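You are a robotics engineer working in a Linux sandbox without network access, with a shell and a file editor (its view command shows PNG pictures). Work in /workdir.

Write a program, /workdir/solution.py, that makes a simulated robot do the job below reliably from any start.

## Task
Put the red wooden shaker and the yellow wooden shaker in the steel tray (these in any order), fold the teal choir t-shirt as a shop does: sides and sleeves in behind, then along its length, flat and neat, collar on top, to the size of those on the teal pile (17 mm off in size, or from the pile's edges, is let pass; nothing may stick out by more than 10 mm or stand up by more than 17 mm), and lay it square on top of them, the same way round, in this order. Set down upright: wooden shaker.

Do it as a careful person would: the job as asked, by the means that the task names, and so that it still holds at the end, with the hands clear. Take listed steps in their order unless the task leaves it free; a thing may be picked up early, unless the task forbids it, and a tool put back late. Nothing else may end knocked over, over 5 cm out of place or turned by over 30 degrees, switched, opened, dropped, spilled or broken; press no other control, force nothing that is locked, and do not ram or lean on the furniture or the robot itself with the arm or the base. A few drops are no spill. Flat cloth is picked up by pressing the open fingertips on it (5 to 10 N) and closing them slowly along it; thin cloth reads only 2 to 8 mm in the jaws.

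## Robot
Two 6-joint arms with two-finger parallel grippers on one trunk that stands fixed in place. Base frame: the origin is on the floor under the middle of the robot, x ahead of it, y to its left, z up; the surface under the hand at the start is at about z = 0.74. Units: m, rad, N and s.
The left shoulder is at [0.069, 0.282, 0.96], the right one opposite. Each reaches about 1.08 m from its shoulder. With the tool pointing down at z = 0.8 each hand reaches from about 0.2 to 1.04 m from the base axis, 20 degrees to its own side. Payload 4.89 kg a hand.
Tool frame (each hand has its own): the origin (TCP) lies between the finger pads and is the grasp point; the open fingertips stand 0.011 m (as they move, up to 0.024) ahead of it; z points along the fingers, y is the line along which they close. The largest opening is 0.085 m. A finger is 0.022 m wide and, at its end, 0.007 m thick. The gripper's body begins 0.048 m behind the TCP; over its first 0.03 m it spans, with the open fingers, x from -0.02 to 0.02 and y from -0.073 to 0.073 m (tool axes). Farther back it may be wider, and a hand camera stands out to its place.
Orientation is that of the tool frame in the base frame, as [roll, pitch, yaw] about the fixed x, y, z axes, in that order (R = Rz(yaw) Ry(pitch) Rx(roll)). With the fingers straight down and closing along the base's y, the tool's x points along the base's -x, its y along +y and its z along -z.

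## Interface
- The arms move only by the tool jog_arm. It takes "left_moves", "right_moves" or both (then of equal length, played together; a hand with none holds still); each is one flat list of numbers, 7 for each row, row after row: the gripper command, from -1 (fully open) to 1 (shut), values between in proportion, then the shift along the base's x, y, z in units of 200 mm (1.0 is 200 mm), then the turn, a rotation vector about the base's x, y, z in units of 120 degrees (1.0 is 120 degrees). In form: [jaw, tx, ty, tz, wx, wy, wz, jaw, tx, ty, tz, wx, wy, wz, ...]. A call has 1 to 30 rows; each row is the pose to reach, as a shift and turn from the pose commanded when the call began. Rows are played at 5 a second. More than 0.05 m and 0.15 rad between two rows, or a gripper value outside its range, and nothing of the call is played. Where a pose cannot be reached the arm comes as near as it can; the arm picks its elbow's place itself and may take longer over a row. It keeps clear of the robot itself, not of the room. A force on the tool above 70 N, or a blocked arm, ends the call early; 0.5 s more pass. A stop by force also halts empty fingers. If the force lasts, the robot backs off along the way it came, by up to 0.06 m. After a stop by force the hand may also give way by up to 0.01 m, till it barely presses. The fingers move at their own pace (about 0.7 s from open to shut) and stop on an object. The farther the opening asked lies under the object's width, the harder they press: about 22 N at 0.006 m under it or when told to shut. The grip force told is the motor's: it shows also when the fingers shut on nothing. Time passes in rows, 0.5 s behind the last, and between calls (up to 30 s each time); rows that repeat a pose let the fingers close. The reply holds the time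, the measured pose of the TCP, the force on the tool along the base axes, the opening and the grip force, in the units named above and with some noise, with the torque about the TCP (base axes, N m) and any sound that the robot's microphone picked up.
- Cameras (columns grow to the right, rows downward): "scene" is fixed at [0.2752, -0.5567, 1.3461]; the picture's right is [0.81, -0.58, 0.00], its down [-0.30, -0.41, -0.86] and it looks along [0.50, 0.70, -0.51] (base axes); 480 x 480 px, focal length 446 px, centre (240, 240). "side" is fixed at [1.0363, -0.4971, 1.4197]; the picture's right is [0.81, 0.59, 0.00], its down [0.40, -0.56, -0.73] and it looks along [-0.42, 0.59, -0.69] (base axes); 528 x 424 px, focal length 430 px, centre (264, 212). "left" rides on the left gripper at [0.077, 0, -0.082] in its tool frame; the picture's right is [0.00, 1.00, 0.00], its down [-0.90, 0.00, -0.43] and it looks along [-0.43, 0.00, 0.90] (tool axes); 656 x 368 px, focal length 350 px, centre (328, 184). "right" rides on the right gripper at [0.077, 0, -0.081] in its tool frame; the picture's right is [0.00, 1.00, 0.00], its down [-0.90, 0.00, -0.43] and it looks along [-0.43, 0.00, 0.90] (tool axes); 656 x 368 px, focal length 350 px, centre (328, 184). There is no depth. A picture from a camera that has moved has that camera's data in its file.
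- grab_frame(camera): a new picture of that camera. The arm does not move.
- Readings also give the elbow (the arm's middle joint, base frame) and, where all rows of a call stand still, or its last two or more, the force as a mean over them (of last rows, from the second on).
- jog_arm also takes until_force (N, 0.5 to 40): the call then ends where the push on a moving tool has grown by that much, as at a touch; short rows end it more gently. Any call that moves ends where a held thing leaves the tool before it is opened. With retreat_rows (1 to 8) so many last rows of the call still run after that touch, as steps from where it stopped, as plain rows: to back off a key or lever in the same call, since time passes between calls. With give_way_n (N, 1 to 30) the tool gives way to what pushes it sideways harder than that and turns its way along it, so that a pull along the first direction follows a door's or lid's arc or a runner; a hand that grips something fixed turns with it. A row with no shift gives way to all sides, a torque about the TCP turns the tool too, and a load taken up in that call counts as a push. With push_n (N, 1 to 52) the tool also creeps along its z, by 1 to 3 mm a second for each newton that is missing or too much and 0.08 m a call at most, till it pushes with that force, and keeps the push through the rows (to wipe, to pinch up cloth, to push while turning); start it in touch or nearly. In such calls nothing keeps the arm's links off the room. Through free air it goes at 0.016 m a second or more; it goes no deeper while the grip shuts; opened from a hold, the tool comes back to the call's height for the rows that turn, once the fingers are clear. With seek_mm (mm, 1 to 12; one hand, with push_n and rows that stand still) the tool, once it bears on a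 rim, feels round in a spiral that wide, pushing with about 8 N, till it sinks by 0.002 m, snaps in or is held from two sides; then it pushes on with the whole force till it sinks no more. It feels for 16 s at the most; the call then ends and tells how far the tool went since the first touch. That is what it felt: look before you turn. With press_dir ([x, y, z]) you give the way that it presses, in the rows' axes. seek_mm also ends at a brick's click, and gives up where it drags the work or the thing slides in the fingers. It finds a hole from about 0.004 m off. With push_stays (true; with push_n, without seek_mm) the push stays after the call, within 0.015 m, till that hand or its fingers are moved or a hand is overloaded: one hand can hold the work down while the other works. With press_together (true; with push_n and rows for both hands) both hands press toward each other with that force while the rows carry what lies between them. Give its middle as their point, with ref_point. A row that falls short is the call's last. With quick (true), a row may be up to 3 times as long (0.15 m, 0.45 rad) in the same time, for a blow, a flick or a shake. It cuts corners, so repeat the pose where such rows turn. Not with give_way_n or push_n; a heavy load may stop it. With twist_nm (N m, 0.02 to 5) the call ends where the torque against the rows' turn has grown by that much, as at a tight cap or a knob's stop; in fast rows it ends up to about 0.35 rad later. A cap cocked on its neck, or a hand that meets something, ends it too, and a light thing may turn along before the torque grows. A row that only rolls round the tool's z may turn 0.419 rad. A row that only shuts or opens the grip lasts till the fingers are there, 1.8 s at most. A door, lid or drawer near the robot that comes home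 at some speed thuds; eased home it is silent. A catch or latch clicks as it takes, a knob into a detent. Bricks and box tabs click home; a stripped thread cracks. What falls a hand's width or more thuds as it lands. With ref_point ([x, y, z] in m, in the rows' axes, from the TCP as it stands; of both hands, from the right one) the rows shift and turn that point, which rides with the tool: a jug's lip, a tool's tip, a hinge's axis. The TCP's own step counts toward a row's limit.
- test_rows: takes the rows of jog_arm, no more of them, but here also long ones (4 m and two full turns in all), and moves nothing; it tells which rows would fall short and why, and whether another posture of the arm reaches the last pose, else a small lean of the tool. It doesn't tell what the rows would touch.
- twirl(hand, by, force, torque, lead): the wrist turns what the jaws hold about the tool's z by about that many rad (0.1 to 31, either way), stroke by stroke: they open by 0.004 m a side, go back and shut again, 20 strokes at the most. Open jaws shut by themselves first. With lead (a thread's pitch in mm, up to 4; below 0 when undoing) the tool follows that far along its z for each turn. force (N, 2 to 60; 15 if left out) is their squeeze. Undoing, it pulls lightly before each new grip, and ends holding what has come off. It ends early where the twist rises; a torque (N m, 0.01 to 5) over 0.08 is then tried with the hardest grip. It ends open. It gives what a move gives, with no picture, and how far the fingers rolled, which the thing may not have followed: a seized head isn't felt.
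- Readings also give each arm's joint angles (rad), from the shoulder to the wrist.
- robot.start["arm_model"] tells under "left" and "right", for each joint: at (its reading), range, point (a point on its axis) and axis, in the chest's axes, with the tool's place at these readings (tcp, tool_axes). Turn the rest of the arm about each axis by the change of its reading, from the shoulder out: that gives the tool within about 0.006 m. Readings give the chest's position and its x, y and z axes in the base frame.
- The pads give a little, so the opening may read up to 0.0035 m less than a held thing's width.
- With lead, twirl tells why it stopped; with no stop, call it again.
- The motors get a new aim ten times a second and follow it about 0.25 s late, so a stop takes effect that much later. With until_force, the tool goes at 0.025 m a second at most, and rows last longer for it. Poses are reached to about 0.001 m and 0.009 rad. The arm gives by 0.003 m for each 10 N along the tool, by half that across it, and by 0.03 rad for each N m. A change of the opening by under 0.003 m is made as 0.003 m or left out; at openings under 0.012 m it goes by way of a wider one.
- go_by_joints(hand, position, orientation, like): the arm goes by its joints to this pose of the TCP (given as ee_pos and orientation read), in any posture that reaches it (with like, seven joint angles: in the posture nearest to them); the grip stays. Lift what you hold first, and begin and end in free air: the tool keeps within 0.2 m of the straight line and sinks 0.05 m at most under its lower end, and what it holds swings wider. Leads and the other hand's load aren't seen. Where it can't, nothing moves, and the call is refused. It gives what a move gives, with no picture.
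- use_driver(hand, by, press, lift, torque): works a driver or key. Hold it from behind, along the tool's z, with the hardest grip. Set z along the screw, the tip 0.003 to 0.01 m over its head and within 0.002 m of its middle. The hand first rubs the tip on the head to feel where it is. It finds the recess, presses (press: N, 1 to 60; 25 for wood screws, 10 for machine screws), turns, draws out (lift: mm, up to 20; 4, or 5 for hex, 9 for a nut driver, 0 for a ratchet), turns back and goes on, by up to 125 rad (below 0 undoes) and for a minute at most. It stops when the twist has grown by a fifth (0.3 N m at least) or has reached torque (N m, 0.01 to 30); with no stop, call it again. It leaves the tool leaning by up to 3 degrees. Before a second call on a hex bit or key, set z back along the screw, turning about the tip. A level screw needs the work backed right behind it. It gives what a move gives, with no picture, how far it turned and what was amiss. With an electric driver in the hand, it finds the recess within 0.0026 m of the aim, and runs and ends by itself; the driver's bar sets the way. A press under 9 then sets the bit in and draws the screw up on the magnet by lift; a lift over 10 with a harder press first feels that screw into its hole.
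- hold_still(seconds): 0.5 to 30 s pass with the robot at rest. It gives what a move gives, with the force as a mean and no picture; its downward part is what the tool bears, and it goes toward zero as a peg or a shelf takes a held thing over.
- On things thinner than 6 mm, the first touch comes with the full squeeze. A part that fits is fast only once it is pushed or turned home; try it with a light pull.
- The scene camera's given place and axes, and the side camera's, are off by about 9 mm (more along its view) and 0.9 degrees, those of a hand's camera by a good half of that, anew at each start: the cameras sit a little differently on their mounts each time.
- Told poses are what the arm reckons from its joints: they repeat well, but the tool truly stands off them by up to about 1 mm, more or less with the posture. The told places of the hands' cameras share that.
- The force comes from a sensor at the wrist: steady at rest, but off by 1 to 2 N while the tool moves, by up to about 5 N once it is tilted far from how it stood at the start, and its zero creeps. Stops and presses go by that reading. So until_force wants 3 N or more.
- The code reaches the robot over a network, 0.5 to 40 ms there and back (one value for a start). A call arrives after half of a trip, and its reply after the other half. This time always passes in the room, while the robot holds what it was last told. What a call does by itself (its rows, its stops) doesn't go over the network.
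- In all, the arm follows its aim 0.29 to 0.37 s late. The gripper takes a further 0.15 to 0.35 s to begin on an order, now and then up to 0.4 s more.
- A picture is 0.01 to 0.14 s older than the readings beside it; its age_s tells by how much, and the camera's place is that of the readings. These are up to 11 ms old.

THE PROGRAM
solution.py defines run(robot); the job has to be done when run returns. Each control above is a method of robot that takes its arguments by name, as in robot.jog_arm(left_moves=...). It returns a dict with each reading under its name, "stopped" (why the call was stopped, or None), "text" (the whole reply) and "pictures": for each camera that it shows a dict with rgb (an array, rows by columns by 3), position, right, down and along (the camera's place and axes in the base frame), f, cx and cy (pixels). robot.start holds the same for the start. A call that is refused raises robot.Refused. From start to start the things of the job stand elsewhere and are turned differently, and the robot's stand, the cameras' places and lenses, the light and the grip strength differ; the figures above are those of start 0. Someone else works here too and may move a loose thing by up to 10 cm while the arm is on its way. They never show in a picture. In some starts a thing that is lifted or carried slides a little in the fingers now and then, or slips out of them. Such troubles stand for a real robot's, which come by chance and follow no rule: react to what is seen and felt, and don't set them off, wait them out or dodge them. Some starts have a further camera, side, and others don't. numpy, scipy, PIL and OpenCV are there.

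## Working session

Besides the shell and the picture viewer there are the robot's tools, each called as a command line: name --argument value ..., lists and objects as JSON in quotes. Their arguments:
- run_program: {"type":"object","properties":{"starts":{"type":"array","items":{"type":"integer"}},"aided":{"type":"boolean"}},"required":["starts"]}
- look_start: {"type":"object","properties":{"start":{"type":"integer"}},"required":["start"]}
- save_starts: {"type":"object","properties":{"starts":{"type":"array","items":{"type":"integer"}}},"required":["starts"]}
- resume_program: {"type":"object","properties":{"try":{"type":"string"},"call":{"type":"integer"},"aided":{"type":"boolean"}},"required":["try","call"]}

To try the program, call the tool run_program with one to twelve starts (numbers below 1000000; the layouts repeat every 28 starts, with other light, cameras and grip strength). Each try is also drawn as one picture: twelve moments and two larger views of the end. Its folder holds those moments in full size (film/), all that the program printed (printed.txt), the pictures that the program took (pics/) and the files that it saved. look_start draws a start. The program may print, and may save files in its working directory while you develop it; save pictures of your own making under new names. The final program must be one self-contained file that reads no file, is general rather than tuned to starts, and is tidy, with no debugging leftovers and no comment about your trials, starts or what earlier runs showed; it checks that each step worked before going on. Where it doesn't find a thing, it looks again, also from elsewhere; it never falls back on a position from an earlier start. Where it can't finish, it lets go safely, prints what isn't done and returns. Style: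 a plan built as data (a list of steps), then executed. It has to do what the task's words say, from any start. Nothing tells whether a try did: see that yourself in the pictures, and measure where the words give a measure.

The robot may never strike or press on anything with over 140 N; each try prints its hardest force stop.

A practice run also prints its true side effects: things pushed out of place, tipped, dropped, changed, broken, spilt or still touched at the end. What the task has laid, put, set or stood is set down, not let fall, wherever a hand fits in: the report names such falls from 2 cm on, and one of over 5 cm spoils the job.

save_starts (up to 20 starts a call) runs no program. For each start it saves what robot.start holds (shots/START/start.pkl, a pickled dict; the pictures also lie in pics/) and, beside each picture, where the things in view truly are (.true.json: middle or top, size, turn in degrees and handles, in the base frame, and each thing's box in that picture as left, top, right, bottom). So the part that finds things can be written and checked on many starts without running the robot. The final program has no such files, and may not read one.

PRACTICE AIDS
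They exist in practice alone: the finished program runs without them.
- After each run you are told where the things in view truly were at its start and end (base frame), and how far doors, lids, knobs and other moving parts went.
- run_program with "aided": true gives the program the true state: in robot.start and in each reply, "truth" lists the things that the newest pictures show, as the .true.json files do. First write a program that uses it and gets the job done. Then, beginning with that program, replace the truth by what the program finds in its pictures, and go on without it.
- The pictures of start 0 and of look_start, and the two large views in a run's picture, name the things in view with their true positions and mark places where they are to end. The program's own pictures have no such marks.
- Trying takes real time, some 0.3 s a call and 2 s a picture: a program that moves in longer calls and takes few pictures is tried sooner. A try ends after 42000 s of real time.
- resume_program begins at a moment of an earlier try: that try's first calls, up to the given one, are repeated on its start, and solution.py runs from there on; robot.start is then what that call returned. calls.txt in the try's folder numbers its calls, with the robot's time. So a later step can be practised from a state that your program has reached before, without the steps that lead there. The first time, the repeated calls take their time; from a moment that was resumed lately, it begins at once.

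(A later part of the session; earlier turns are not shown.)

```bash
cd /workdir; cat dev/dbg.py dev/load.py; echo ------; cat dev/lib2.py; echo -----; cat dev/x1.py; echo -----; cat dev/x2.py
```

```text
# ---- development logging
import builtins, time, os, sys, traceback
T0 = time.time(); CALLS = [0]; TRUTH = [[]]; LAST = {}
def log(*a):
    with open('log.txt', 'a') as f: builtins.print(*a, file=f)
def print(*a):
    log('PRINT', *a); builtins.print(*[str(x)[:150] for x in a])
def truth(name='teal choir t-shirt'):
    return [t for t in TRUTH[0] if t['name'] == name]
def caller():
    names = [f.name for f in traceback.extract_stack()[:-2] if f.name not in ('move', '<genexpr>', '<lambda>', 'grip', 'shift', '_play', 'carry_out', 'run', '<module>')]
    return '/'.join(names[-2:])
_p = Arms._play
def _play(self, tracks, options):
    try:
        return _p(self, tracks, options)
    finally:
        CALLS[0] += 1; r = self.reading
        log(f"[{CALLS[0]}] {caller()} t={r['clock']:.1f} real={time.time()-T0:.0f}", *[f"{h[0]}: {self.state(h)[:3].round(3)} y={self.state(h)[3]:.0f} l={norm(self.state(h)[4:6]):.0f} w={r[h+'_width']} F={r[h+'_contact_force']}" for h in tracks], (r['stopped'] or '')[:90],
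            *[l for l in r['text'].split('\n') if 'reach' in l or 'meet' in l or 'sound' in l or 'heard' in l])
Arms._play = _play
def _look(self, hand):
    r = self.robot.grab_frame(camera=hand); CALLS[0] += 1
    TRUTH[0] = r.get('truth') or []
    log(f"[{CALLS[0]}] LOOK {hand} {caller()}")
    for t in TRUTH[0]:
        if t['name'] == 'teal choir t-shirt': d = (t['own_corners'], t['neck'], t['top_z'])
        elif t['name'] in ('wooden shaker', 'steel tray', 'folded teal t-shirt'): d = (t['centre'], t['yaw'], t['tilt'])
        else: continue
        if d not in LAST.setdefault(t['name'], []): log('     T', t['name'][:12], *d); LAST[t['name']].append(d)
    with open('views.txt', 'a') as f: builtins.print(__import__('json').dumps(dict(n=CALLS[0], hand=hand, by=caller(), pose=[x.tolist() for x in self.pose(hand)], w=self.width(hand), mount=self.mounts[hand].tolist(), truth=TRUTH[0])), file=f)
    return View(r['pictures'][hand], self.pose(hand), self.width(hand), self.mounts[hand])
Arms.look = _look
def traced(name):
    f = globals()[name]
    def g(*a, **k):
        r = f(*a, **k); log('     ', name, [x for x in a if isinstance(x, str)], '->', str(r).replace('\n', ' ')[:200]); return r
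    globals()[name] = g
np.set_printoptions(precision=4, suppress=True)
for n in ('find_tray', 'find_shaker', 'find_table_edge', 'find_flat_shirt', 'calibrate'): traced(n)
import glob,sys,pickle,json,os,numpy as np,cv2
sys.path.insert(0,'/workdir/dev')
src=''.join(open(f).read() for f in sorted(glob.glob('/workdir/src/*.py')))
exec(compile(src,'src','exec'),globals())
from lay import survey as survey_data, layout
def mk(v,mount=np.zeros(6),opening=0.085): return View(v['pic'],v['pose'],opening,mount)
def tframe(t):
    c=np.array(t['own_corners'])[:,:2]; o=(c[0]+c[1])/2
    return Frame(o,azimuth(c[3]+c[2]-c[0]-c[1])*0.5+0.5*(azimuth(c[3]-c[2])-90))
def mounts():
    f='/workdir/dev/mounts.pkl'
    if not os.path.exists(f):
        M={}
        for s in range(28):
            S=survey_data(s); V=[mk(S[k]) for k in ('shirt','cal2')]; M[s]=calibrate(V,find_flat_shirt(V[0]))[0]
        pickle.dump(M,open(f,'wb'))
    return pickle.load(open(f,'rb'))
from outl import loadpic
def views(run, by=''):
    """yields (tag, view, record) of a logged run"""
    for d in sorted(glob.glob(f'/workdir/runs/{run}*')):
        if not os.path.exists(d+'/views.txt'): continue
        fs=[f for f in sorted(glob.glob(d+'/pics/*.png')) if not os.path.basename(f).startswith('000')]
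        for f,l in zip(fs,open(d+'/views.txt')):
            r=json.loads(l)
            if by in r['by']:
                r['file']=f
                yield os.path.basename(d)+':'+os.path.basename(f)[:3], View(loadpic(f),[np.array(x) for x in r['pose']],r['w'],np.array(r['mount'])), r
def tr(r,name): return [t for t in r['truth'] if t['name']==name]
------
TIP = 0.024
BASE = dict(left=np.array([0.06, 0.42, 0]), right=np.array([0.06, -0.42, 0]))
def tcp(t, R): return np.asarray(t, float) - TIP * R[:, 2]
def tip(g, h):
    p, R = g.pose(h); return p + TIP * R[:, 2]
def stance(h, t, yaw, least=0, most=32):
    """lean along the tool's yaw that reaches t and a little above"""
    for lean in np.arange(least, most + 1, 1.0):
        R = tool(yaw, lean)
        if max(links(h, tcp(at(t, z), R), R)[0] for z in (0.742, 0.775)) <= 0.803: return R
def nip(g, width=0.036, z=0.7405, force=7, rows=4, above=0.035, **pts):
    """pts: hand=(point, R)"""
    low = {h: tcp(at(p, z + 0.011 * abs(R[2, 0])), R) for h, (p, R) in pts.items()}
    g.go(**{h: [(low[h] + up(above), R, jaw(width)), (low[h],)] for h, (p, R) in pts.items()})
    g.say('pressed')
    tr = {}
    for h in pts:
        p, R = g.pose(h); j0 = jaw(width)
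        js = list(j0 + (1 - j0) * np.arange(1, rows + 1) / rows) + [1.0, 1.0, 1.0]
        tr[h] = [(p + at(R[:, 0], 0) * 0.0006 * (i % 2 - 0.5), R, j) for i, j in enumerate(js)]
    g.play(tr, push_n=force, press_dir=[0, 0, -1])
    g.say('pinched')
def tips(g, speed=0.2, turn=0.62, hold=0, opts=None, **ways):
    g.go(speed=speed, turn=turn, hold=hold, opts=opts, **{h: [(tcp(t, R), R, *j) for t, R, *j in w] for h, w in ways.items()})
def things(g, name): return [t for t in g.last['truth'] if t['name'] == name]
def shakers(g):
    o, eu, ev = frame(g.truth()); sy = o[1]
    g.go(right=([o[0] + 0.03, sy - 0.1, 1.10], tool(0)), left=([0.64, sy + 0.40, 1.05], tool(0)), speed=0.24, turn=0.7)
    g.look('left'); tray = g.truth('steel tray')
    for k, s in enumerate(sorted(things(g, 'wooden shaker'), key=lambda t: t['centre'][1])):
        p = np.array(s['centre']); q = np.array(tray['centre']) + (0.033 if k == 0 else -0.033) * unit(tray['yaw'])
        R = tool(0, 12)
        g.go(left=[(at(p, 0.87), R, jaw(0.062)), (at(p, 0.785),)], speed=0.24)
        g.jaws(left=1.0, hold=1)
        g.go(left=[(at(p, 0.875),), (at(q, 0.875),), (at(q, 0.80),)], speed=0.24)
        g.go(left=(at(q, 0.789),), speed=0.05)
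        g.jaws(left=jaw(0.056))
        g.go(left=(at(q, 0.88),), speed=0.24)
    return tray
-----
def box_y(t):
    e = unit(t['yaw']); n = unit(t['yaw'] + 90)
    r = abs(e[1]) * t['size'][0] / 2 + abs(n[1]) * t['size'][1] / 2
    return t['centre'][1] - r, t['centre'][1] + r
def survey(g):
    o, eu, ev = frame(g.truth())
    xe = 0.635 if min(np.linalg.norm(o[:2] - k) for k in ([0.659, -0.155], [0.66, -0.184])) < 0.004 else 0.59
    tray = shakers(g)
    g.go(right=([0.74, o[1] - 0.3, 1.08], tool(0)), speed=0.24); g.look('right')
    pile = max(things(g, 'folded teal t-shirt'), key=lambda t: t['centre'][2])
    print('W', dict(xe=xe, tray=tray, pile=pile))
    return dict(xe=xe, tray=tray, pile=pile)
def fold1(g, W):
    o, eu, ev = frame(g.truth()); y = azim(eu); xe = W['xe']
    A = o + 0.018 * eu - 0.092 * ev; B = o + 0.397 * eu - 0.092 * ev
    for d in (0, -10, -20, -30):
        RL = stance('left', A, y + d, most=22 if d > -30 else 34)
        if RL is not None: break
    RR = stance('right', B, y)
    tips(g, right=[(at(B - 0.05 * eu, 0.86), RR, jaw(0.036))], left=[(at(A + [-0.02, 0.04, 0], 0.84), RL, jaw(0.036))], speed=0.24)
    nip(g, left=(A, RL), right=(B, RR)); g.look('left'); g.look('right')
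    A, B = tip(g, 'left'), tip(g, 'right'); L = np.linalg.norm((B - A)[:2]) + 0.003; m = (A + B) / 2
    lo, hi = box_y(W['pile'])[1], box_y(W['tray'])[0]
    yh = hi - min(0.06, (hi - lo - 0.447) / 2); ym = yh - 0.018 - L / 2
    leanL, leanR = (np.degrees(np.arccos(-R[2, 2])) for R in (RL, RR))
    def both(rows, **kw):
        tips(g, left=[(np.array(c) - L / 2 * unit(h), tool(h + d, leanL * k)) for c, h, k in rows], right=[(np.array(c) + L / 2 * unit(h), tool(h, leanR * k)) for c, h, k in rows], **kw)
    m0 = m + [-0.05, 0.02, 0.07]; m1 = np.array([xe - 0.12, ym, 1.09])
    both([(m0, y - 3, 1)] + [(m0 + (m1 - m0) * t, y - 3 + (-87 - y) * t, 1 - t) for t in np.arange(1, 13) / 12], speed=0.24, turn=0.7)
    g.say('high'); g.look('side' if 'side' in g.robot.start['pictures'] else 'scene'); brief(g)
    xR = xe + 0.36
    for h in np.arange(-90, -70, 1.0):
        c = np.array([xR, ym + L / 2 - 0.32, 0]) - (0.32 - L / 2) * unit(h)
        if np.linalg.norm((c - L / 2 * unit(h) - BASE['left'])[:2]) < 0.965: break
    both([([xe - 0.12, ym, 0.83], -90, 0), ([xe - 0.04, ym, 0.785], -90, 0), (at(c - [0.07, 0, 0], 0.775), h, 0), (at(c, 0.746), h, 0)], speed=0.17)
    g.say('laid')
    g.jaws(left=jaw(0.03), right=jaw(0.03))
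    g.go(left=[(g.pose('left')[0] + [0.005, 0, 0.06],), ([xe + 0.05, yh + 0.2, 0.95], tool(-90))], right=[(g.pose('right')[0] + [0.005, 0, 0.06],), ([xe + 0.02, ym, 1.10], tool(0), jaw(0.085))], speed=0.24, turn=0.7)
    g.say('fold1'); g.look('right'); brief(g)
def fold2(g, W):
    t = g.truth(); c = np.array(t['own_corners']); nk = np.array(t['neck'])
    y = azim(nk - c[0]) - np.degrees(np.arctan2(0.166, 0.432)); eu, far = unit(y), unit(y + 90); print('heading', y)
    A = c[0] + 0.02 * eu + 0.018 * far; B = c[3] + 0.028 * far - 0.006 * eu
    F = c[0] + (0.254 - 0.189) * far
    tips(g, left=[(at(A, 0.84), tool(y), jaw(0.04))], right=[(at(B, 0.84), tool(y), jaw(0.04))], speed=0.24, turn=0.7)
    nip(g, width=0.04, left=(A, tool(y)), right=(B, tool(y))); g.look('left'); g.look('right')
    w = {}
    for h, P in (('left', A), ('right', B)):
        a = (F - P) @ far - 0.012
        w[h] = [(at(P + a * (1 - np.cos(th)) * far, 0.748 + 0.75 * a * np.sin(th)), tool(y)) for th in np.radians([30, 60, 90, 120, 150, 180])]
    tips(g, speed=0.15, **w); g.say('over'); g.look('left'); g.look('right'); brief(g)
    g.jaws(left=jaw(0.04), right=jaw(0.04))
    ym = (A + B)[1] / 2 - 0.03
    g.go(left=[(g.pose('left')[0] + [0.01, 0, 0.06],), ([W['xe'] + 0.05, ym + 0.42, 0.95], tool(-90))], right=[(g.pose('right')[0] + [0.01, 0, 0.06],), ([W['xe'] + 0.1, ym, 1.06], tool(0), jaw(0.085))], speed=0.24, turn=0.7)
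    g.say('fold2'); g.look('right'); brief(g)
def strip(g):
    t = g.truth(); c = np.array(t['own_corners']); o = (c[0] + c[1]) / 2
    return at(o, 0), azim(np.array(t['neck']) - o)
def slide(g, c, yaw, path, force=3):
    g.go(right=[(at(c, 0.80), tool(yaw), jaw(0.085)), (at(c, 0.772),)], speed=0.24, turn=0.7)
    g.go(right=(at(c, 0.745),), speed=0.03, opts=dict(until_force=3)); g.say('touch')
    z = g.pose('right')[0][2]
    g.go(right=[(at(p, z), tool(y)) for p, y in path], speed=0.1, turn=0.5, opts=dict(push_n=force, press_dir=[0, 0, -1])); g.say('slid')
    g.go(right=(g.pose('right')[0] + up(0.06),))
def turn(g, W):
    o, y = strip(g); c = o + 0.225 * unit(y)
    c2 = np.array([W['xe'] + 0.25, box_y(W['tray'])[0] - 0.14, 0]); c1 = np.array([c2[0], c[1], 0])
    slide(g, c, y + 180, [((c + c1) / 2, (y + 180) / 2), (c1 * 0.8 + c2 * 0.2, 15), (c2, 0)])
    g.go(right=([W['xe'] + 0.06, c2[1], 1.08], tool(0)), speed=0.24)
    g.say('turned'); g.look('right'); brief(g)
def fold3(g, W):
    o, y = strip(g); eu, left = unit(y), unit(y - 90); nk = at(g.truth()['neck'], 0)
    A = nk - 0.02 * eu + 0.07 * left; B = nk - 0.02 * eu - 0.07 * left
    RL, RR = tool(y + 90, 12), tool(y - 90, 12)
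    tips(g, left=[(at(A + 0.06 * left, 0.86), RL, jaw(0.052))], right=[(at(B - 0.06 * left, 0.86), RR, jaw(0.052))], speed=0.24, turn=0.7)
    nip(g, width=0.052, z=0.742, rows=5, left=(A, RL), right=(B, RR)); g.look('left'); g.look('right')
    A, B = tip(g, 'left'), tip(g, 'right'); m = at((A + B) / 2, 0); L = np.linalg.norm((A - B)[:2]) + 0.002
    def both(cs, **kw): tips(g, left=[(c + L / 2 * left, RL) for c in cs], right=[(c - L / 2 * left, RR) for c in cs], **kw)
    hem = o + (o[0] - (W['xe'] + 0.265)) * eu; m1 = m + (hem - o); F = hem + 0.208 * eu
    both([m + 0.02 * eu + up(0.765), m1 + up(0.765)], speed=0.15); g.say('drawn'); g.look('right'); brief(g)
    both([F + a * eu + up(0.745 + b) for a, b in [(0.16, 0.08), (0.09, 0.135), (0.0, 0.15), (-0.07, 0.125)]], speed=0.15); g.say('top'); g.look('right'); g.look('left'); brief(g)
    both([F + a * eu + up(0.745 + b) for a, b in [(-0.14, 0.07), (-0.18, 0.012)]], speed=0.15); g.say('down'); g.look('right'); brief(g)
    g.jaws(left=jaw(0.04), right=jaw(0.04))
    g.go(left=[(g.pose('left')[0] + [0.01, 0.01, 0.06],), ([W['xe'] + 0.05, m[1] + 0.35, 0.95], tool(-90))], right=[(g.pose('right')[0] + [0.01, -0.01, 0.06],), ([W['xe'] + 0.08, m[1] - 0.1, 0.98], tool(40)), ([W['xe'] + 0.08, m[1], 1.0], tool(0), jaw(0.085))], speed=0.24, turn=0.7)
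    g.say('fold3'); g.look('right'); brief(g)
-----
import os
def scene(g): g.look('side' if 'side' in g.robot.start['pictures'] else 'scene')
def lean_of(R): return np.degrees(np.arccos(-R[2, 2]))
def fold1(g, W):
    o, eu, ev = frame(g.truth()); y = azim(eu); xe = W['xe']
    A = o + 0.018 * eu + 0.092 * ev; B = o + 0.397 * eu + 0.092 * ev
    RR = tool(y)
    tips(g, right=[(at(A, 0.84), RR, jaw(0.036))], left=[([0.62, o[1] + 0.45, 0.95], tool(0), jaw(0.036))], speed=0.24)
    nip(g, right=(A, RR))
    d = 0.1
    while np.linalg.norm((B - d * eu + 0.3 * d * ev - BASE['left'])[:2]) > 0.945: d += 0.01
    tips(g, right=[(at(A - 0.02 * eu, 0.755), RR), (at(A - d * eu, 0.755), RR)], speed=0.2)
    tips(g, left=[(at(B - (d + 0.07) * eu + 0.05 * ev, 0.96), tool(0))], speed=0.24)
    g.say('dragged'); g.look('left'); brief(g)
    t = g.truth(); nk = np.array(t['neck']); y = azim(nk - np.array(t['own_corners'][2])) - np.degrees(np.arctan2(0.252, 0.086)); eu, ev = unit(y), unit(y + 90); print('heading', y, d)
    B = nk - 0.035 * eu + 0.092 * ev
    for d in (0, -10, -20, -30):
        RL = stance('left', B, y + d, most=16 if d > -30 else 34)
        if RL is not None: break
    nip(g, left=(B, RL)); g.look('left')
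    A, B = tip(g, 'right'), tip(g, 'left'); L = np.linalg.norm((B - A)[:2]) + 0.003; m = (A + B) / 2
    lo, hi = box_y(W['pile'])[1], box_y(W['tray'])[0]; margin = min(0.045, (hi - lo - 0.447) / 2)
    yc = float(np.clip(0.03, lo + margin + 0.447, hi - margin)); ym = yc - 0.05 - L / 2
    y0 = azim(B - A); dR = azim(-RR[:, 0]) - y0; d += y - y0; leanL = lean_of(RL)
    def both(rows, **kw):
        tips(g, left=[(np.array(c) + L / 2 * unit(h), tool(h + d, leanL * k)) for c, h, k in rows], right=[(np.array(c) - L / 2 * unit(h), tool(h + dR * k)) for c, h, k in rows], **kw)
    m0 = m + [-0.03, 0.0, 0.07]; m1 = np.array([xe - 0.12, ym, 1.09])
    both([(m0, y0, 1)] + [(m0 + (m1 - m0) * t, y0 + (90 - y0) * t, 1 - t) for t in np.arange(1, 13) / 12], speed=0.24, turn=0.7)
    g.say('high'); scene(g)
    c = np.array([xe + 0.335, ym, 0])
    both([([xe - 0.12, ym, 0.83], 90, 0), ([xe - 0.04, ym, 0.785], 90, 0), (at(c - [0.07, 0, 0], 0.775), 90, 0), (at(c, 0.748), 90, 0)], speed=0.17)
    g.say('laid')
    g.jaws(left=jaw(0.03), right=jaw(0.03))
    g.go(left=[(g.pose('left')[0] + [-0.005, 0, 0.06],), ([xe + 0.05, yc + 0.22, 0.95], tool(0))], right=[(g.pose('right')[0] + [0.0, 0, 0.06],), ([xe + 0.02, ym, 1.10], tool(0), jaw(0.085))], speed=0.24, turn=0.7)
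    g.say('fold1'); g.look('right'); brief(g)
def release(g, V, far):
    p = {h: g.pose(h) for h in ('left', 'right')}
    if V['sweep']:
        g.jaws(left=jaw(0.06), right=jaw(0.06))
        g.go(**{h: [(q + 0.06 * far - up(0.003),), (q + 0.065 * far + up(0.05),)] for h, (q, R) in p.items()}, speed=0.1)
    else:
        g.jaws(left=jaw(0.05), right=jaw(0.05))
        g.go(**{h: [(q + up(0.06),)] for h, (q, R) in p.items()}, speed=0.15)
def fold2(g, W, V):
    t = g.truth(); c = np.array(t['own_corners']); nk = np.array(t['neck'])
    y = azim(nk - c[1]) + np.degrees(np.arctan2(0.166, 0.432)); eu, far = unit(y), unit(y - 90); print('heading', y)
    b, w = V['bite'], V['open']
    A = c[1] + 0.02 * eu + 0.016 * far; B = c[2] + (b + 0.004) * far - 0.008 * eu
    F = c[1] + (0.25 - 0.189) * far
    RL, RR = tool(y - 180), tool(y)
    tips(g, left=[(at(B, 0.84), RL, jaw(w))], right=[(at(A, 0.84), RR, jaw(w))], speed=0.24, turn=0.7)
    nip(g, width=w, left=(B, RL), right=(A, RR)); g.look('left')
    ways = {}
    for h, P, R in (('left', B, RL), ('right', A, RR)):
        a = (F - P) @ far - 0.012
        ways[h] = [(at(P + a * (1 - np.cos(th)) * far, 0.748 + 0.007 * th / np.pi + 0.75 * a * np.sin(th)), R) for th in np.radians([30, 60, 90, 120, 150, 180])]
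    tips(g, speed=0.15, **ways); g.say('over'); g.look('left')
    release(g, V, far)
    ym = (A + B)[1] / 2 + 0.05
    g.go(left=[([W['xe'] + 0.05, ym + 0.42, 0.95], tool(0))], right=[([W['xe'] + 0.1, ym, 1.08], tool(0), jaw(0.085))], speed=0.24, turn=0.7)
    g.say('fold2'); g.look('right'); brief(g)
def fold3(g, W, V):
    o, y = strip(g); eu, near = unit(y), unit(y + 90); nk = at(g.truth()['neck'], 0)
    b, w = V['bite'], V['open'] + 0.006
    A = nk - (0.004 + b) * eu + 0.078 * near; B = nk - (0.004 + b) * eu - 0.078 * near
    RL = stance('left', A, y - 90, least=28, most=30); RR = stance('right', B, y - 90)
    tips(g, left=[(at(A + 0.05 * near + 0.05 * eu, 0.85), RL, jaw(w))], right=[(at(B, 0.85), RR, jaw(w))], speed=0.24, turn=0.7)
    nip(g, width=w, z=0.742, left=(A, RL), right=(B, RR)); g.look('left'); g.look('right')
    A, B = tip(g, 'left'), tip(g, 'right'); m = at((A + B) / 2, 0); L = np.linalg.norm((A - B)[:2])
    def both(cs, **kw): tips(g, left=[(c + L / 2 * near, RL) for c in cs], right=[(c - L / 2 * near, RR) for c in cs], **kw)
    draw = 0.16; F = o + (0.208 + draw) * eu
    both([m + up(0.80), m + 0.04 * eu + up(0.85), m + (draw - 0.045) * eu + up(0.86)], speed=0.15); g.say('drawn'); g.look('right'); brief(g)
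    both([F + a * eu + up(0.745 + b) for a, b in [(0.08, 0.15), (0.0, 0.155), (-0.07, 0.125)]], speed=0.15); g.say('top'); g.look('right'); g.look('left'); brief(g)
    o, _ = strip(g); s = (o - F) @ eu + 0.208
    both([F + (a + s) * eu + up(0.745 + b) for a, b in [(-0.14, 0.07), (-0.18, 0.018)]], speed=0.15); g.say('down'); g.look('right'); brief(g)
    release(g, V, -eu); q = F - 0.1 * eu
    g.go(left=[([W['xe'] + 0.05, q[1] + 0.38, 0.95], tool(0))], right=[(g.pose('right')[0] + up(0.05),), ([q[0] - 0.09, q[1], 1.0], tool(0), jaw(0.085))], speed=0.24, turn=0.7)
    g.say('fold3'); g.look('right'); brief(g)
```

View /workdir/start0/pics/000_side.png

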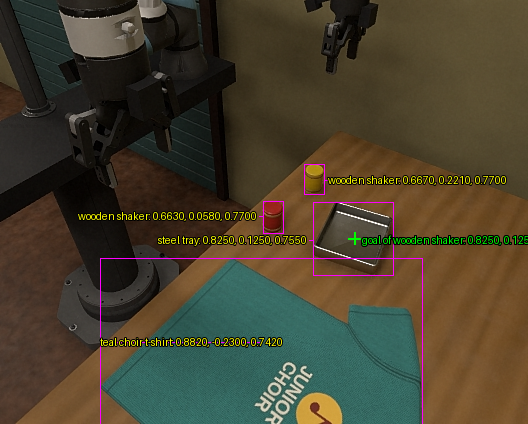

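```bash
cd /workdir; cat dev/e7.py; echo ----; cat dev/e9.py; echo ----; cat dev/v.py dev/o.py dev/st.py; echo; cat dev/kin.py; cat dev/lay.py
```

```text
def run(robot):
    g = Rig(robot)
    C = np.array([0.898, -0.654, 0.782]); y = -16; e = unit(y); n = unit(y + 90)
    E = np.array([0.950, -0.527, 0])
    R = tool(y, 10, y + 90); w = 0.05
    p = E + 0.016 * n
    g.go(left=([0.72, 0.0, 0.93], tool(-75, 30), jaw(0.085)), right=[(at(p, 0.83), R, jaw(w)), (at(p, 0.772),)])
    g.say('above')
    tr = [(at(p, 0.768) + e * 0.0006 * (i % 2 - 0.5), R, j) for i, j in enumerate([jaw(0.05), jaw(0.05), jaw(0.04), jaw(0.03), jaw(0.02), jaw(0.01), 1, 1, 1, 1])]
    g.play(dict(right=tr), push_n=6, press_dir=[0, 0, -1]); g.say('pinched'); g.look('right'); g.look('left'); brief(g)
    R2 = tool(y, 35, y + 90)
    q = C - 0.085 * n
    g.go(right=[(at(p, 0.86), R2)], speed=0.12); g.say('up'); g.look('right'); g.look('left'); g.look('side'); brief(g)
    g.go(right=[(at(C + 0.02 * n, 0.87),)], speed=0.12); g.say('mid'); g.look('right'); g.look('left'); brief(g)
    g.go(right=[(at(C - 0.05 * n, 0.85),), (at(q, 0.815),)], speed=0.12); g.say('there'); g.look('right'); g.look('left'); brief(g)
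    g.jaws(right=jaw(0.03))
    g.go(right=[(at(q - 0.04 * n, 0.85),), (at(C - 0.1 * e, 1.02), tool(y), jaw(0.085))])
    g.say('done'); g.look('right'); brief(g); print(g.last['truth'])
----
def run(robot):
    g = Rig(robot); g.jaw['right'] = 1.0
    C = np.array([0.898, -0.654, 0.782]); y = -16; e = unit(y); n = unit(y + 90)
    q = g.pose('right')[0]
    g.go(right=[(q + a * e - b * n + up(0.002),) for a, b in [(0.035, 0.003), (-0.025, 0.006), (0.025, 0.008), (-0.012, 0.01), (0.008, 0.01)]], speed=0.12); g.say('there'); g.look('right'); g.look('left'); brief(g)
    g.jaws(right=jaw(0.03))
    g.go(right=[(at(q - 0.02 * n, 0.85),), (at(C - 0.1 * e, 1.02), tool(y), jaw(0.085))])
    g.say('done'); g.look('right'); print(g.truth())
----
# usage: v.py run_prefix cols scale [first [last]] : montage of a run's pictures into dev/m.png
import sys,glob,os
sys.path.insert(0,'/workdir/dev')
from mont import mont
d=sorted(glob.glob(f'/workdir/runs/{sys.argv[1]}*'))[0]
fs=[f for f in sorted(glob.glob(d+'/pics/*.png')) if not os.path.basename(f).startswith('000')]
a=int(sys.argv[4]) if len(sys.argv)>4 else 0; b=int(sys.argv[5]) if len(sys.argv)>5 else 999
fs=[f for f in fs if a<=int(os.path.basename(f)[:3])<=b]
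if os.path.exists('/workdir/dev/m.png'): os.remove('/workdir/dev/m.png')
mont(fs,'/workdir/dev/m.png',int(sys.argv[2]),float(sys.argv[3]),[os.path.basename(f)[:-4] for f in fs])
# usage: o.py run:pic:z:cx:cy:half ...  rectified top views with 2cm dots
import sys,glob; sys.path.insert(0,'/workdir/dev')
import numpy as np,cv2
from outl import loadpic
ims=[]
N=700 if len(sys.argv)<=3 else 500
for a in sys.argv[1:]:
    r,n,z,cx,cy,h=a.split(':'); z,cx,cy,h=map(float,(z,cx,cy,h))
    p=loadpic(glob.glob(f'/workdir/runs/{r}*/pics/{int(n):03d}_*.png')[0])
    res=2*h/N
    Y,X=np.meshgrid(cy+h-res*np.arange(N),cx+h-res*np.arange(N))
    d=np.stack([X,Y,np.full_like(X,z)],-1)-p['position']; w=d@p['along']
    im=cv2.remap(p['rgb'],(p['cx']+p['f']*(d@p['right'])/w).astype('f4'),(p['cy']+p['f']*(d@p['down'])/w).astype('f4'),cv2.INTER_CUBIC)[...,::-1].copy()
    im=cv2.convertScaleAbs(im,alpha=1.3)
    for x in np.arange(np.ceil((cx-h)/0.05)*0.05,cx+h,0.05):
        rr=int((cx+h-x)/res); cv2.putText(im,'%.2f'%x,(0,rr+4),0,0.4,(255,255,255))
        for y in np.arange(np.ceil((cy-h)/0.05)*0.05,cy+h,0.05):
            c=int((cy+h-y)/res); cv2.circle(im,(c,rr),1,(255,255,255),-1); cv2.putText(im,'%.2f'%y,(c-18,N-4),0,0.35,(255,255,255))
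    ims.append(im)
while len(ims)>3 and len(ims)%3: ims.append(np.zeros_like(ims[0]))
cv2.imwrite('/workdir/dev/m.png',np.hstack(ims) if len(ims)<=3 else np.vstack([np.hstack(ims[i:i+3]) for i in range(0,len(ims),3)]))
# usage: st.py RUN k starts z cx cy half : k-th last/first picture of several starts, rectified
import sys,glob,os; sys.path.insert(0,'/workdir/dev')
import numpy as np,cv2
from outl import loadpic
run,k=sys.argv[1],int(sys.argv[2]); starts=sys.argv[3].split(','); z,cx,cy,h=map(float,sys.argv[4:8])
cols=int(sys.argv[8]) if len(sys.argv)>8 else 4
N=1600//cols
ims=[]
for s in starts:
    fs=[f for f in sorted(glob.glob(f'/workdir/runs/{run}_start{s}/pics/*.png')) if not os.path.basename(f).startswith('000')]
    if k>=len(fs): continue
    p=loadpic(fs[k]); res=2*h/N
    x0,y0=cx,cy
    if cx==0:
        t=(z-p['position'][2])/p['along'][2]; x0,y0=(p['position']+t*p['along'])[:2]
    Y,X=np.meshgrid(y0+h-res*np.arange(N),x0+h-res*np.arange(N))
    d=np.stack([X,Y,np.full_like(X,z)],-1)-p['position']; w=d@p['along']
    im=cv2.remap(p['rgb'],(p['cx']+p['f']*(d@p['right'])/w).astype('f4'),(p['cy']+p['f']*(d@p['down'])/w).astype('f4'),cv2.INTER_CUBIC)[...,::-1].copy()
    im=cv2.convertScaleAbs(im,alpha=1.3)
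    for x in np.arange(np.ceil((x0-h)/0.05)*0.05,x0+h,0.05):
        rr=int((x0+h-x)/res); cv2.putText(im,'%.2f'%x,(0,rr+4),0,0.33,(255,255,255))
        for y in np.arange(np.ceil((y0-h)/0.05)*0.05,y0+h,0.05):
            c=int((y0+h-y)/res); cv2.circle(im,(c,rr),1,(255,255,255),-1)
            if round(y/0.05)%2==0: cv2.putText(im,'%.1f'%y,(c-14,N-4),0,0.35,(255,255,255))
    cv2.putText(im,s+' '+os.path.basename(fs[k])[:-4],(40,14),0,0.5,(0,255,255))
    ims.append(im)
while len(ims)%cols: ims.append(np.zeros_like(ims[0]))
cv2.imwrite('/workdir/dev/m.png',np.vstack([np.hstack(ims[i:i+cols]) for i in range(0,len(ims),cols)]))

import numpy as np, pickle
from scipy.spatial.transform import Rotation as Rot
class Arm:
    def __init__(s,m,chest=(0,0,0.96)):
        idx=[0,1,3,4,5,6]
        s.at=np.array(m['at'])[idx]; s.rng=np.array(m['range'])[idx]
        s.pt=np.array(m['point'])[idx]+chest; s.ax=np.array(m['axis'])[idx]
        s.ax/=np.linalg.norm(s.ax,axis=1)[:,None]
        s.tcp=np.array(m['tcp'])+chest; s.R=np.array(m['tool_axes']).T
    def fk(s,q):
        R=np.eye(3); t=np.zeros(3); P=[];A=[]
        for i in range(6):
            P.append(R@s.pt[i]+t); A.append(R@s.ax[i])
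            r=Rot.from_rotvec(s.ax[i]*(q[i]-s.at[i])).as_matrix()
            t=R@(s.pt[i]-r@s.pt[i])+t; R=R@r
        return R@s.tcp+t,R@s.R,np.array(P),np.array(A)
    def ik(s,p,R,q=None,n=60):
        q=(s.at if q is None else q).copy()
        for _ in range(n):
            x,r,P,A=s.fk(q)
            e=np.r_[p-x,0.3*Rot.from_matrix(R@r.T).as_rotvec()]
            if np.linalg.norm(e)<1e-4: break
            J=np.r_[np.cross(A,x-P).T,0.3*A.T]
            dq=J.T@np.linalg.solve(J@J.T+1e-4*np.eye(6),e)
            q=np.clip(q+dq*min(1,0.3/np.abs(dq).max()),s.rng[:,0],s.rng[:,1])
        return q,np.linalg.norm(e)
DOWN=np.diag([-1.,1,-1])
def load(s=0):
    d=pickle.load(open(f'/workdir/shots/{s}/start.pkl','rb'))
    return {h:Arm(d['arm_model'][h]) for h in ('left','right')}
if __name__=='__main__':
    A=load()
    for h in A:
        for z in (0.75,0.95,1.2):
          for tilt in (0,20,35,50,70):
            out=[]
            for y in np.arange(-0.7,0.31,0.1):
                best=0;q=None
                for x in np.arange(0.3,1.25,0.01):
                    b=A[h].pt[0]; az=np.arctan2(y-b[1],x-b[0])
                    R=Rot.from_rotvec([0,0,az]).as_matrix()@Rot.from_rotvec([0,-np.radians(tilt),0]).as_matrix()@DOWN
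                    q2,e=A[h].ik(np.array([x,y,z]),R,q)
                    if e<1e-3 and q2[2]>0.2: best=x;q=q2
                    elif best: break
                    elif x>0.5: break
                out.append(best)
            print(h,z,tilt,' '.join('%.2f'%o for o in out))
import pickle,glob,numpy as np
def survey(s): return pickle.load(open(glob.glob(f'/workdir/runs/01[567]_start{s}/survey.pkl')[0],'rb'))
def layout(s):
    S=survey(s); th={}
    for v in S.values():
        for t in v['truth']: th[(t['name'],tuple(t.get('centre',t.get('top'))))]=t
    g=lambda n:[t for t in th.values() if t['name']==n]
    return dict(shirt=g('teal choir t-shirt'),tray=g('steel tray'),shakers=g('wooden shaker'),pile=sorted(g('folded teal t-shirt'),key=lambda t:-t['centre'][2]),other=[t for t in th.values() if t['name'] not in('teal choir t-shirt','steel tray','wooden shaker','folded teal t-shirt','choir tray')])
if __name__=='__main__':
    for s in range(28):
        l=layout(s); sh=l['shirt'][0]; c=np.array(sh['own_corners']); o=(c[0]+c[1])/2
        print(s,'hem',o[:2].round(3),'tray',[(t['centre'][:2],t['yaw']) for t in l['tray']],'pile',[(t['centre'][:2],t['yaw']+90) for t in l['pile'][:1]],len(l['pile']),len(l['shakers']),len(l['shirt']),[(t['name'][:8],t['centre'][:2]) for t in l['other']])
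```

```bash
cd /workdir; ls runs/019_start1/pics | grep png; grep -n "" runs/019_start1/log.txt | cut -c1-260 | tail -40; python3 dev/st.py 019 -1 1,8,9,13,14,19,23,24 0.76 0 0 0.22 4; python3 dev/lay.py | cut -c1-200
```

```text
000_left.png
000_right.png
000_scene.png
000_side.png
002_left.png
020_right.png
027_left.png
031_left.png
034_side.png
040_right.png
045_left.png
047_left.png
052_right.png
058_left.png
059_right.png
061_right.png
063_right.png
064_left.png
067_right.png
072_right.png
1:/workdir/runs/019_start1
2:{'bite': 0.018, 'open': 0.036, 'sweep': 0}
3:W {'xe': 0.59, 'tray': {'name': 'steel tray', 'centre': [0.882, 0.179, 0.755], 'size': [0.15, 0.13, 0.03], 'yaw': -119.0, 'tilt': 0, 'foot_top_z': [0.74, 0.77]}, 'pile': {'name': 'folded teal t-shirt', 'centre': [0.758, -0.599, 0.771], 'size': [0.189, 0.229,
4:[18] pressed t=28.5 real=87 l: [0.62, 0.2509, 0.9741] w=0.0355 F=[0.0, 0.4, -0.5] r: [0.656, -0.1077, 0.7654] w=0.0355 F=[-1.0, -0.1, 1.1] stopped= None
5:[19] pinched t=32.4 real=229 l: [0.6198, 0.2509, 0.9743] w=0.0355 F=[0.0, 0.3, -0.6] r: [0.6563, -0.1073, 0.7659] w=0.0036 F=[-1.9, -0.5, 9.1] stopped= None
6:[21] dragged t=36.4 real=349 l: [0.7944, -0.0601, 0.9833] w=0.0355 F=[-0.1, 0.2, -0.6] r: [0.4853, -0.105, 0.7757] w=0.0036 F=[-0.3, -0.4, 0.2] stopped= None
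7:   shirt ([[0.464, -0.071, 0.705], [0.568, -0.309, 0.653], [0.851, -0.397, 0.743], [0.781, 0.096, 0.743]], [0.909, -0.136, 0.742], 0.764)
8:heading 6.314417667795482 0.17000000000000004
9:[23] pressed t=38.4 real=413 l: [0.8622, -0.0486, 0.7666] w=0.0355 F=[-0.9, 0.0, -0.1] r: [0.4853, -0.1049, 0.7758] w=0.0036 F=[-0.5, -0.4, 0.2] stopped= None
10:[24] pinched t=42.1 real=561 l: [0.8627, -0.049, 0.767] w=0.0036 F=[-2.2, 0.5, 7.8] r: [0.4851, -0.1049, 0.7759] w=0.0036 F=[-0.1, -0.4, -0.1] stopped= None
11:[26] high t=45.6 real=762 l: [0.4688, -0.0196, 1.1095] w=0.0036 F=[-0.8, -0.9, -1.0] r: [0.4701, -0.4074, 1.1133] w=0.0036 F=[-1.1, 0.8, -0.1] stopped= None
12:[28] laid t=51.0 real=1077 l: [0.9214, -0.018, 0.7716] w=0.0032 F=[-0.5, -1.0, 0.2] r: [0.9246, -0.4075, 0.7724] w=0.0036 F=[-0.9, 1.2, 0.7] stopped= None
13:[30] fold1 t=56.1 real=1153 l: [0.6401, 0.2501, 0.9499] w=0.0304 F=[-0.3, 0.3, -0.7] r: [0.6101, -0.2135, 1.0997] w=0.0852 F=[-0.4, -0.1, -0.6] stopped= None
14:   shirt ([[0.866, -0.42, 0.748], [0.688, -0.418, 0.744], [0.605, -0.072, 0.741], [0.782, -0.077, 0.745]], [0.855, 0.011, 0.742], 0.759)
15:heading 89.74989562775508
16:[33] pressed t=60.5 real=1175 l: [0.6273, -0.08, 0.7655] w=0.0343 F=[0.5, 0.2, 2.8] r: [0.7039, -0.3974, 0.7649] w=0.0364 F=[-0.9, -0.1, 1.0] stopped= None
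17:[34] pinched t=68.9 real=1429 l: [0.628, -0.0802, 0.7662] w=0.0024 F=[-0.8, 1.4, 7.5] r: [0.7052, -0.3975, 0.7656] w=0.0032 F=[0.1, -0.1, 8.2] stopped= None
18:[36] over t=72.0 real=1501 l: [0.847, -0.0797, 0.7757] w=0.002 F=[-1.0, -0.6, -0.2] r: [0.7688, -0.3977, 0.7757] w=0.0027 F=[0.1, 0.8, 1.0] stopped= None
19:[40] fold2 t=78.1 real=1562 l: [0.6398, 0.2314, 0.9505] w=0.05 F=[-0.5, -0.6, -0.2] r: [0.6899, -0.1891, 1.0803] w=0.0852 F=[-0.9, -0.2, -0.2] stopped= None
20:   shirt ([[0.851, -0.423, 0.748], [0.785, -0.417, 0.759], [0.833, -0.081, 0.759], [0.769, -0.08, 0.745]], [0.842, 0.008, 0.742], 0.774)
21:[43] pressed t=82.2 real=1578 l: [0.7514, -0.0092, 0.7688] w=0.042 F=[-0.9, 0.0, 0.2] r: [0.9152, -0.0178, 0.7686] w=0.042 F=[-0.4, 0.2, 0.8] stopped= None
22:[44] pinched t=91.1 real=1839 l: [0.7519, -0.0094, 0.7695] w=0.0036 F=[-0.2, -1.5, 6.7] r: [0.9153, -0.0176, 0.7682] w=0.0027 F=[-1.5, -0.1, 6.2] stopped= None
23:[47] drawn t=93.4 real=1902 l: [0.7587, 0.1066, 0.8775] w=0.0036 F=[-0.8, 0.0, -1.9] r: [0.9165, 0.094, 0.8774] w=0.0027 F=[-0.8, 0.7, 0.5] stopped= None
24:   shirt ([[0.847, -0.253, 0.748], [0.785, -0.245, 0.759], [0.838, 0.063, 0.813], [0.784, 0.08, 0.806]], [0.85, 0.122, 0.857], 0.865)
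25:[49] top t=96.0 real=1965 l: [0.7451, -0.1181, 0.8908] w=0.0036 F=[-0.1, 0.2, -1.1] r: [0.9092, -0.1271, 0.8938] w=0.0027 F=[-1.0, 0.7, -0.6] stopped= None
26:   shirt ([[0.85, -0.253, 0.754], [0.784, -0.245, 0.759], [0.777, -0.143, 0.785], [0.776, -0.115, 0.818]], [0.837, -0.102, 0.873], 0.882)
27:[52] down t=97.9 real=2018 l: [0.7399, -0.2167, 0.7843] w=0.0036 F=[-0.6, -0.2, -0.1] r: [0.9029, -0.2255, 0.7867] w=0.0027 F=[-1.1, 0.7, 0.4] stopped= None
28:   shirt ([[0.849, -0.255, 0.752], [0.782, -0.245, 0.758], [0.783, -0.167, 0.748], [0.771, -0.177, 0.765]], [0.829, -0.205, 0.774], 0.778)
29:[56] fold3 t=104.7 real=2089 l: [0.6399, 0.2277, 0.9504] w=0.05 F=[0.2, 0.1, -0.4] r: [0.7426, -0.1526, 0.9996] w=0.0852 F=[-1.0, 0.1, 0.0] stopped= None
30:   shirt ([[0.849, -0.256, 0.749], [0.783, -0.247, 0.753], [0.784, -0.167, 0.749], [0.772, -0.176, 0.767]], [0.837, -0.248, 0.747], 0.786)
0 hem [ 0.651 -0.23 ] tray [([0.825, 0.125], -78.0)] pile [([0.898, -0.654], -16.0)] 2 2 1 []
1 hem [ 0.636 -0.2  ] tray [([0.882, 0.179], -119.0)] pile [([0.758, -0.599], 5.0)] 2 2 1 []
2 hem [ 0.635 -0.146] tray [([0.887, 0.21], -104.0)] pile [([0.865, -0.589], -16.0)] 2 2 1 []
3 hem [ 0.66 -0.27] tray [([0.864, 0.08], -91.0)] pile [([0.824, -0.722], 11.0)] 2 2 1 []
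4 hem [ 0.662 -0.2  ] tray [([0.861, 0.188], -104.0)] pile [([0.897, -0.649], -4.0)] 2 2 1 []
5 hem [ 0.635 -0.214] tray [([0.869, 0.104], -84.0)] pile [([0.861, -0.668], -23.0)] 2 2 1 []
6 hem [ 0.631 -0.17 ] tray [([0.865, 0.194], -76.0)] pile [([0.916, -0.616], 15.0)] 2 2 1 []
7 hem [ 0.626 -0.215] tray [([0.861, 0.131], -83.0)] pile [([0.879, -0.663], -19.0)] 2 2 1 []
8 hem [ 0.647 -0.2  ] tray [([0.856, 0.115], -111.0)] pile [([0.842, -0.643], -28.0)] 2 2 1 []
9 hem [ 0.671 -0.268] tray [([0.863, 0.051], -92.0)] pile [([0.828, -0.678], -3.0)] 2 2 1 []
10 hem [ 0.631 -0.264] tray [([0.877, 0.063], -97.0)] pile [([0.864, -0.723], 25.0)] 2 2 1 []
11 hem [ 0.644 -0.21 ] tray [([0.877, 0.127], -103.0)] pile [([0.82, -0.673], 6.0)] 2 2 1 []
12 hem [ 0.642 -0.178] tray [([0.886, 0.217], -65.0)] pile [([0.928, -0.614], -14.0)] 2 2 1 []
13 hem [ 0.604 -0.246] tray [([0.832, 0.058], -87.0)] pile [([0.823, -0.68], 1.0)] 2 2 1 []
14 hem [ 0.652 -0.216] tray [([0.916, 0.179], -64.0)] pile [([0.919, -0.612], -12.0)] 2 2 1 []
15 hem [ 0.635 -0.23 ] tray [([0.822, 0.191], -90.0)] pile [([0.782, -0.627], 21.0)] 2 2 1 []
16 hem [ 0.632 -0.206] tray [([0.857, 0.188], -103.0)] pile [([0.79, -0.615], -19.0)] 2 2 1 []
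17 hem [ 0.61  -0.222] tray [([0.93, 0.159], -69.0)] pile [([0.836, -0.628], 3.0)] 2 2 1 []
18 hem [ 0.604 -0.212] tray [([0.875, 0.169], -75.0)] pile [([0.853, -0.642], -5.0)] 2 2 1 []
19 hem [ 0.635 -0.13 ] tray [([0.872, 0.274], -96.0)] pile [([0.827, -0.534], 22.0)] 2 2 1 []
20 hem [ 0.659 -0.155] tray [([0.904, 0.152], -84.0)] pile [([0.806, -0.606], 6.0)] 2 2 1 []
21 hem [ 0.616 -0.23 ] tray [([0.915, 0.16], -105.0)] pile [([0.884, -0.659], -14.0)] 2 2 1 []
22 hem [ 0.625 -0.15 ] tray [([0.86, 0.249], -121.0)] pile [([0.79, -0.616], -19.0)] 2 2 1 []
23 hem [ 0.601 -0.222] tray [([0.91, 0.18], -96.0)] pile [([0.895, -0.625], 2.0)] 2 2 1 []
24 hem [ 0.66  -0.184] tray [([0.861, 0.19], -90.0)] pile [([0.849, -0.59], -29.0)] 2 2 1 []
25 hem [ 0.666 -0.216] tray [([0.942, 0.171], -125.0)] pile [([0.787, -0.625], -12.0)] 2 2 1 []
26 hem [ 0.607 -0.222] tray [([0.942, 0.155], -120.0)] pile [([0.842, -0.672], 18.0)] 2 2 1 []
27 hem [ 0.61  -0.327] tray [([0.885, 0.08], -124.0)] pile [([0.868, -0.742], 27.0)] 2 2 1 []
```

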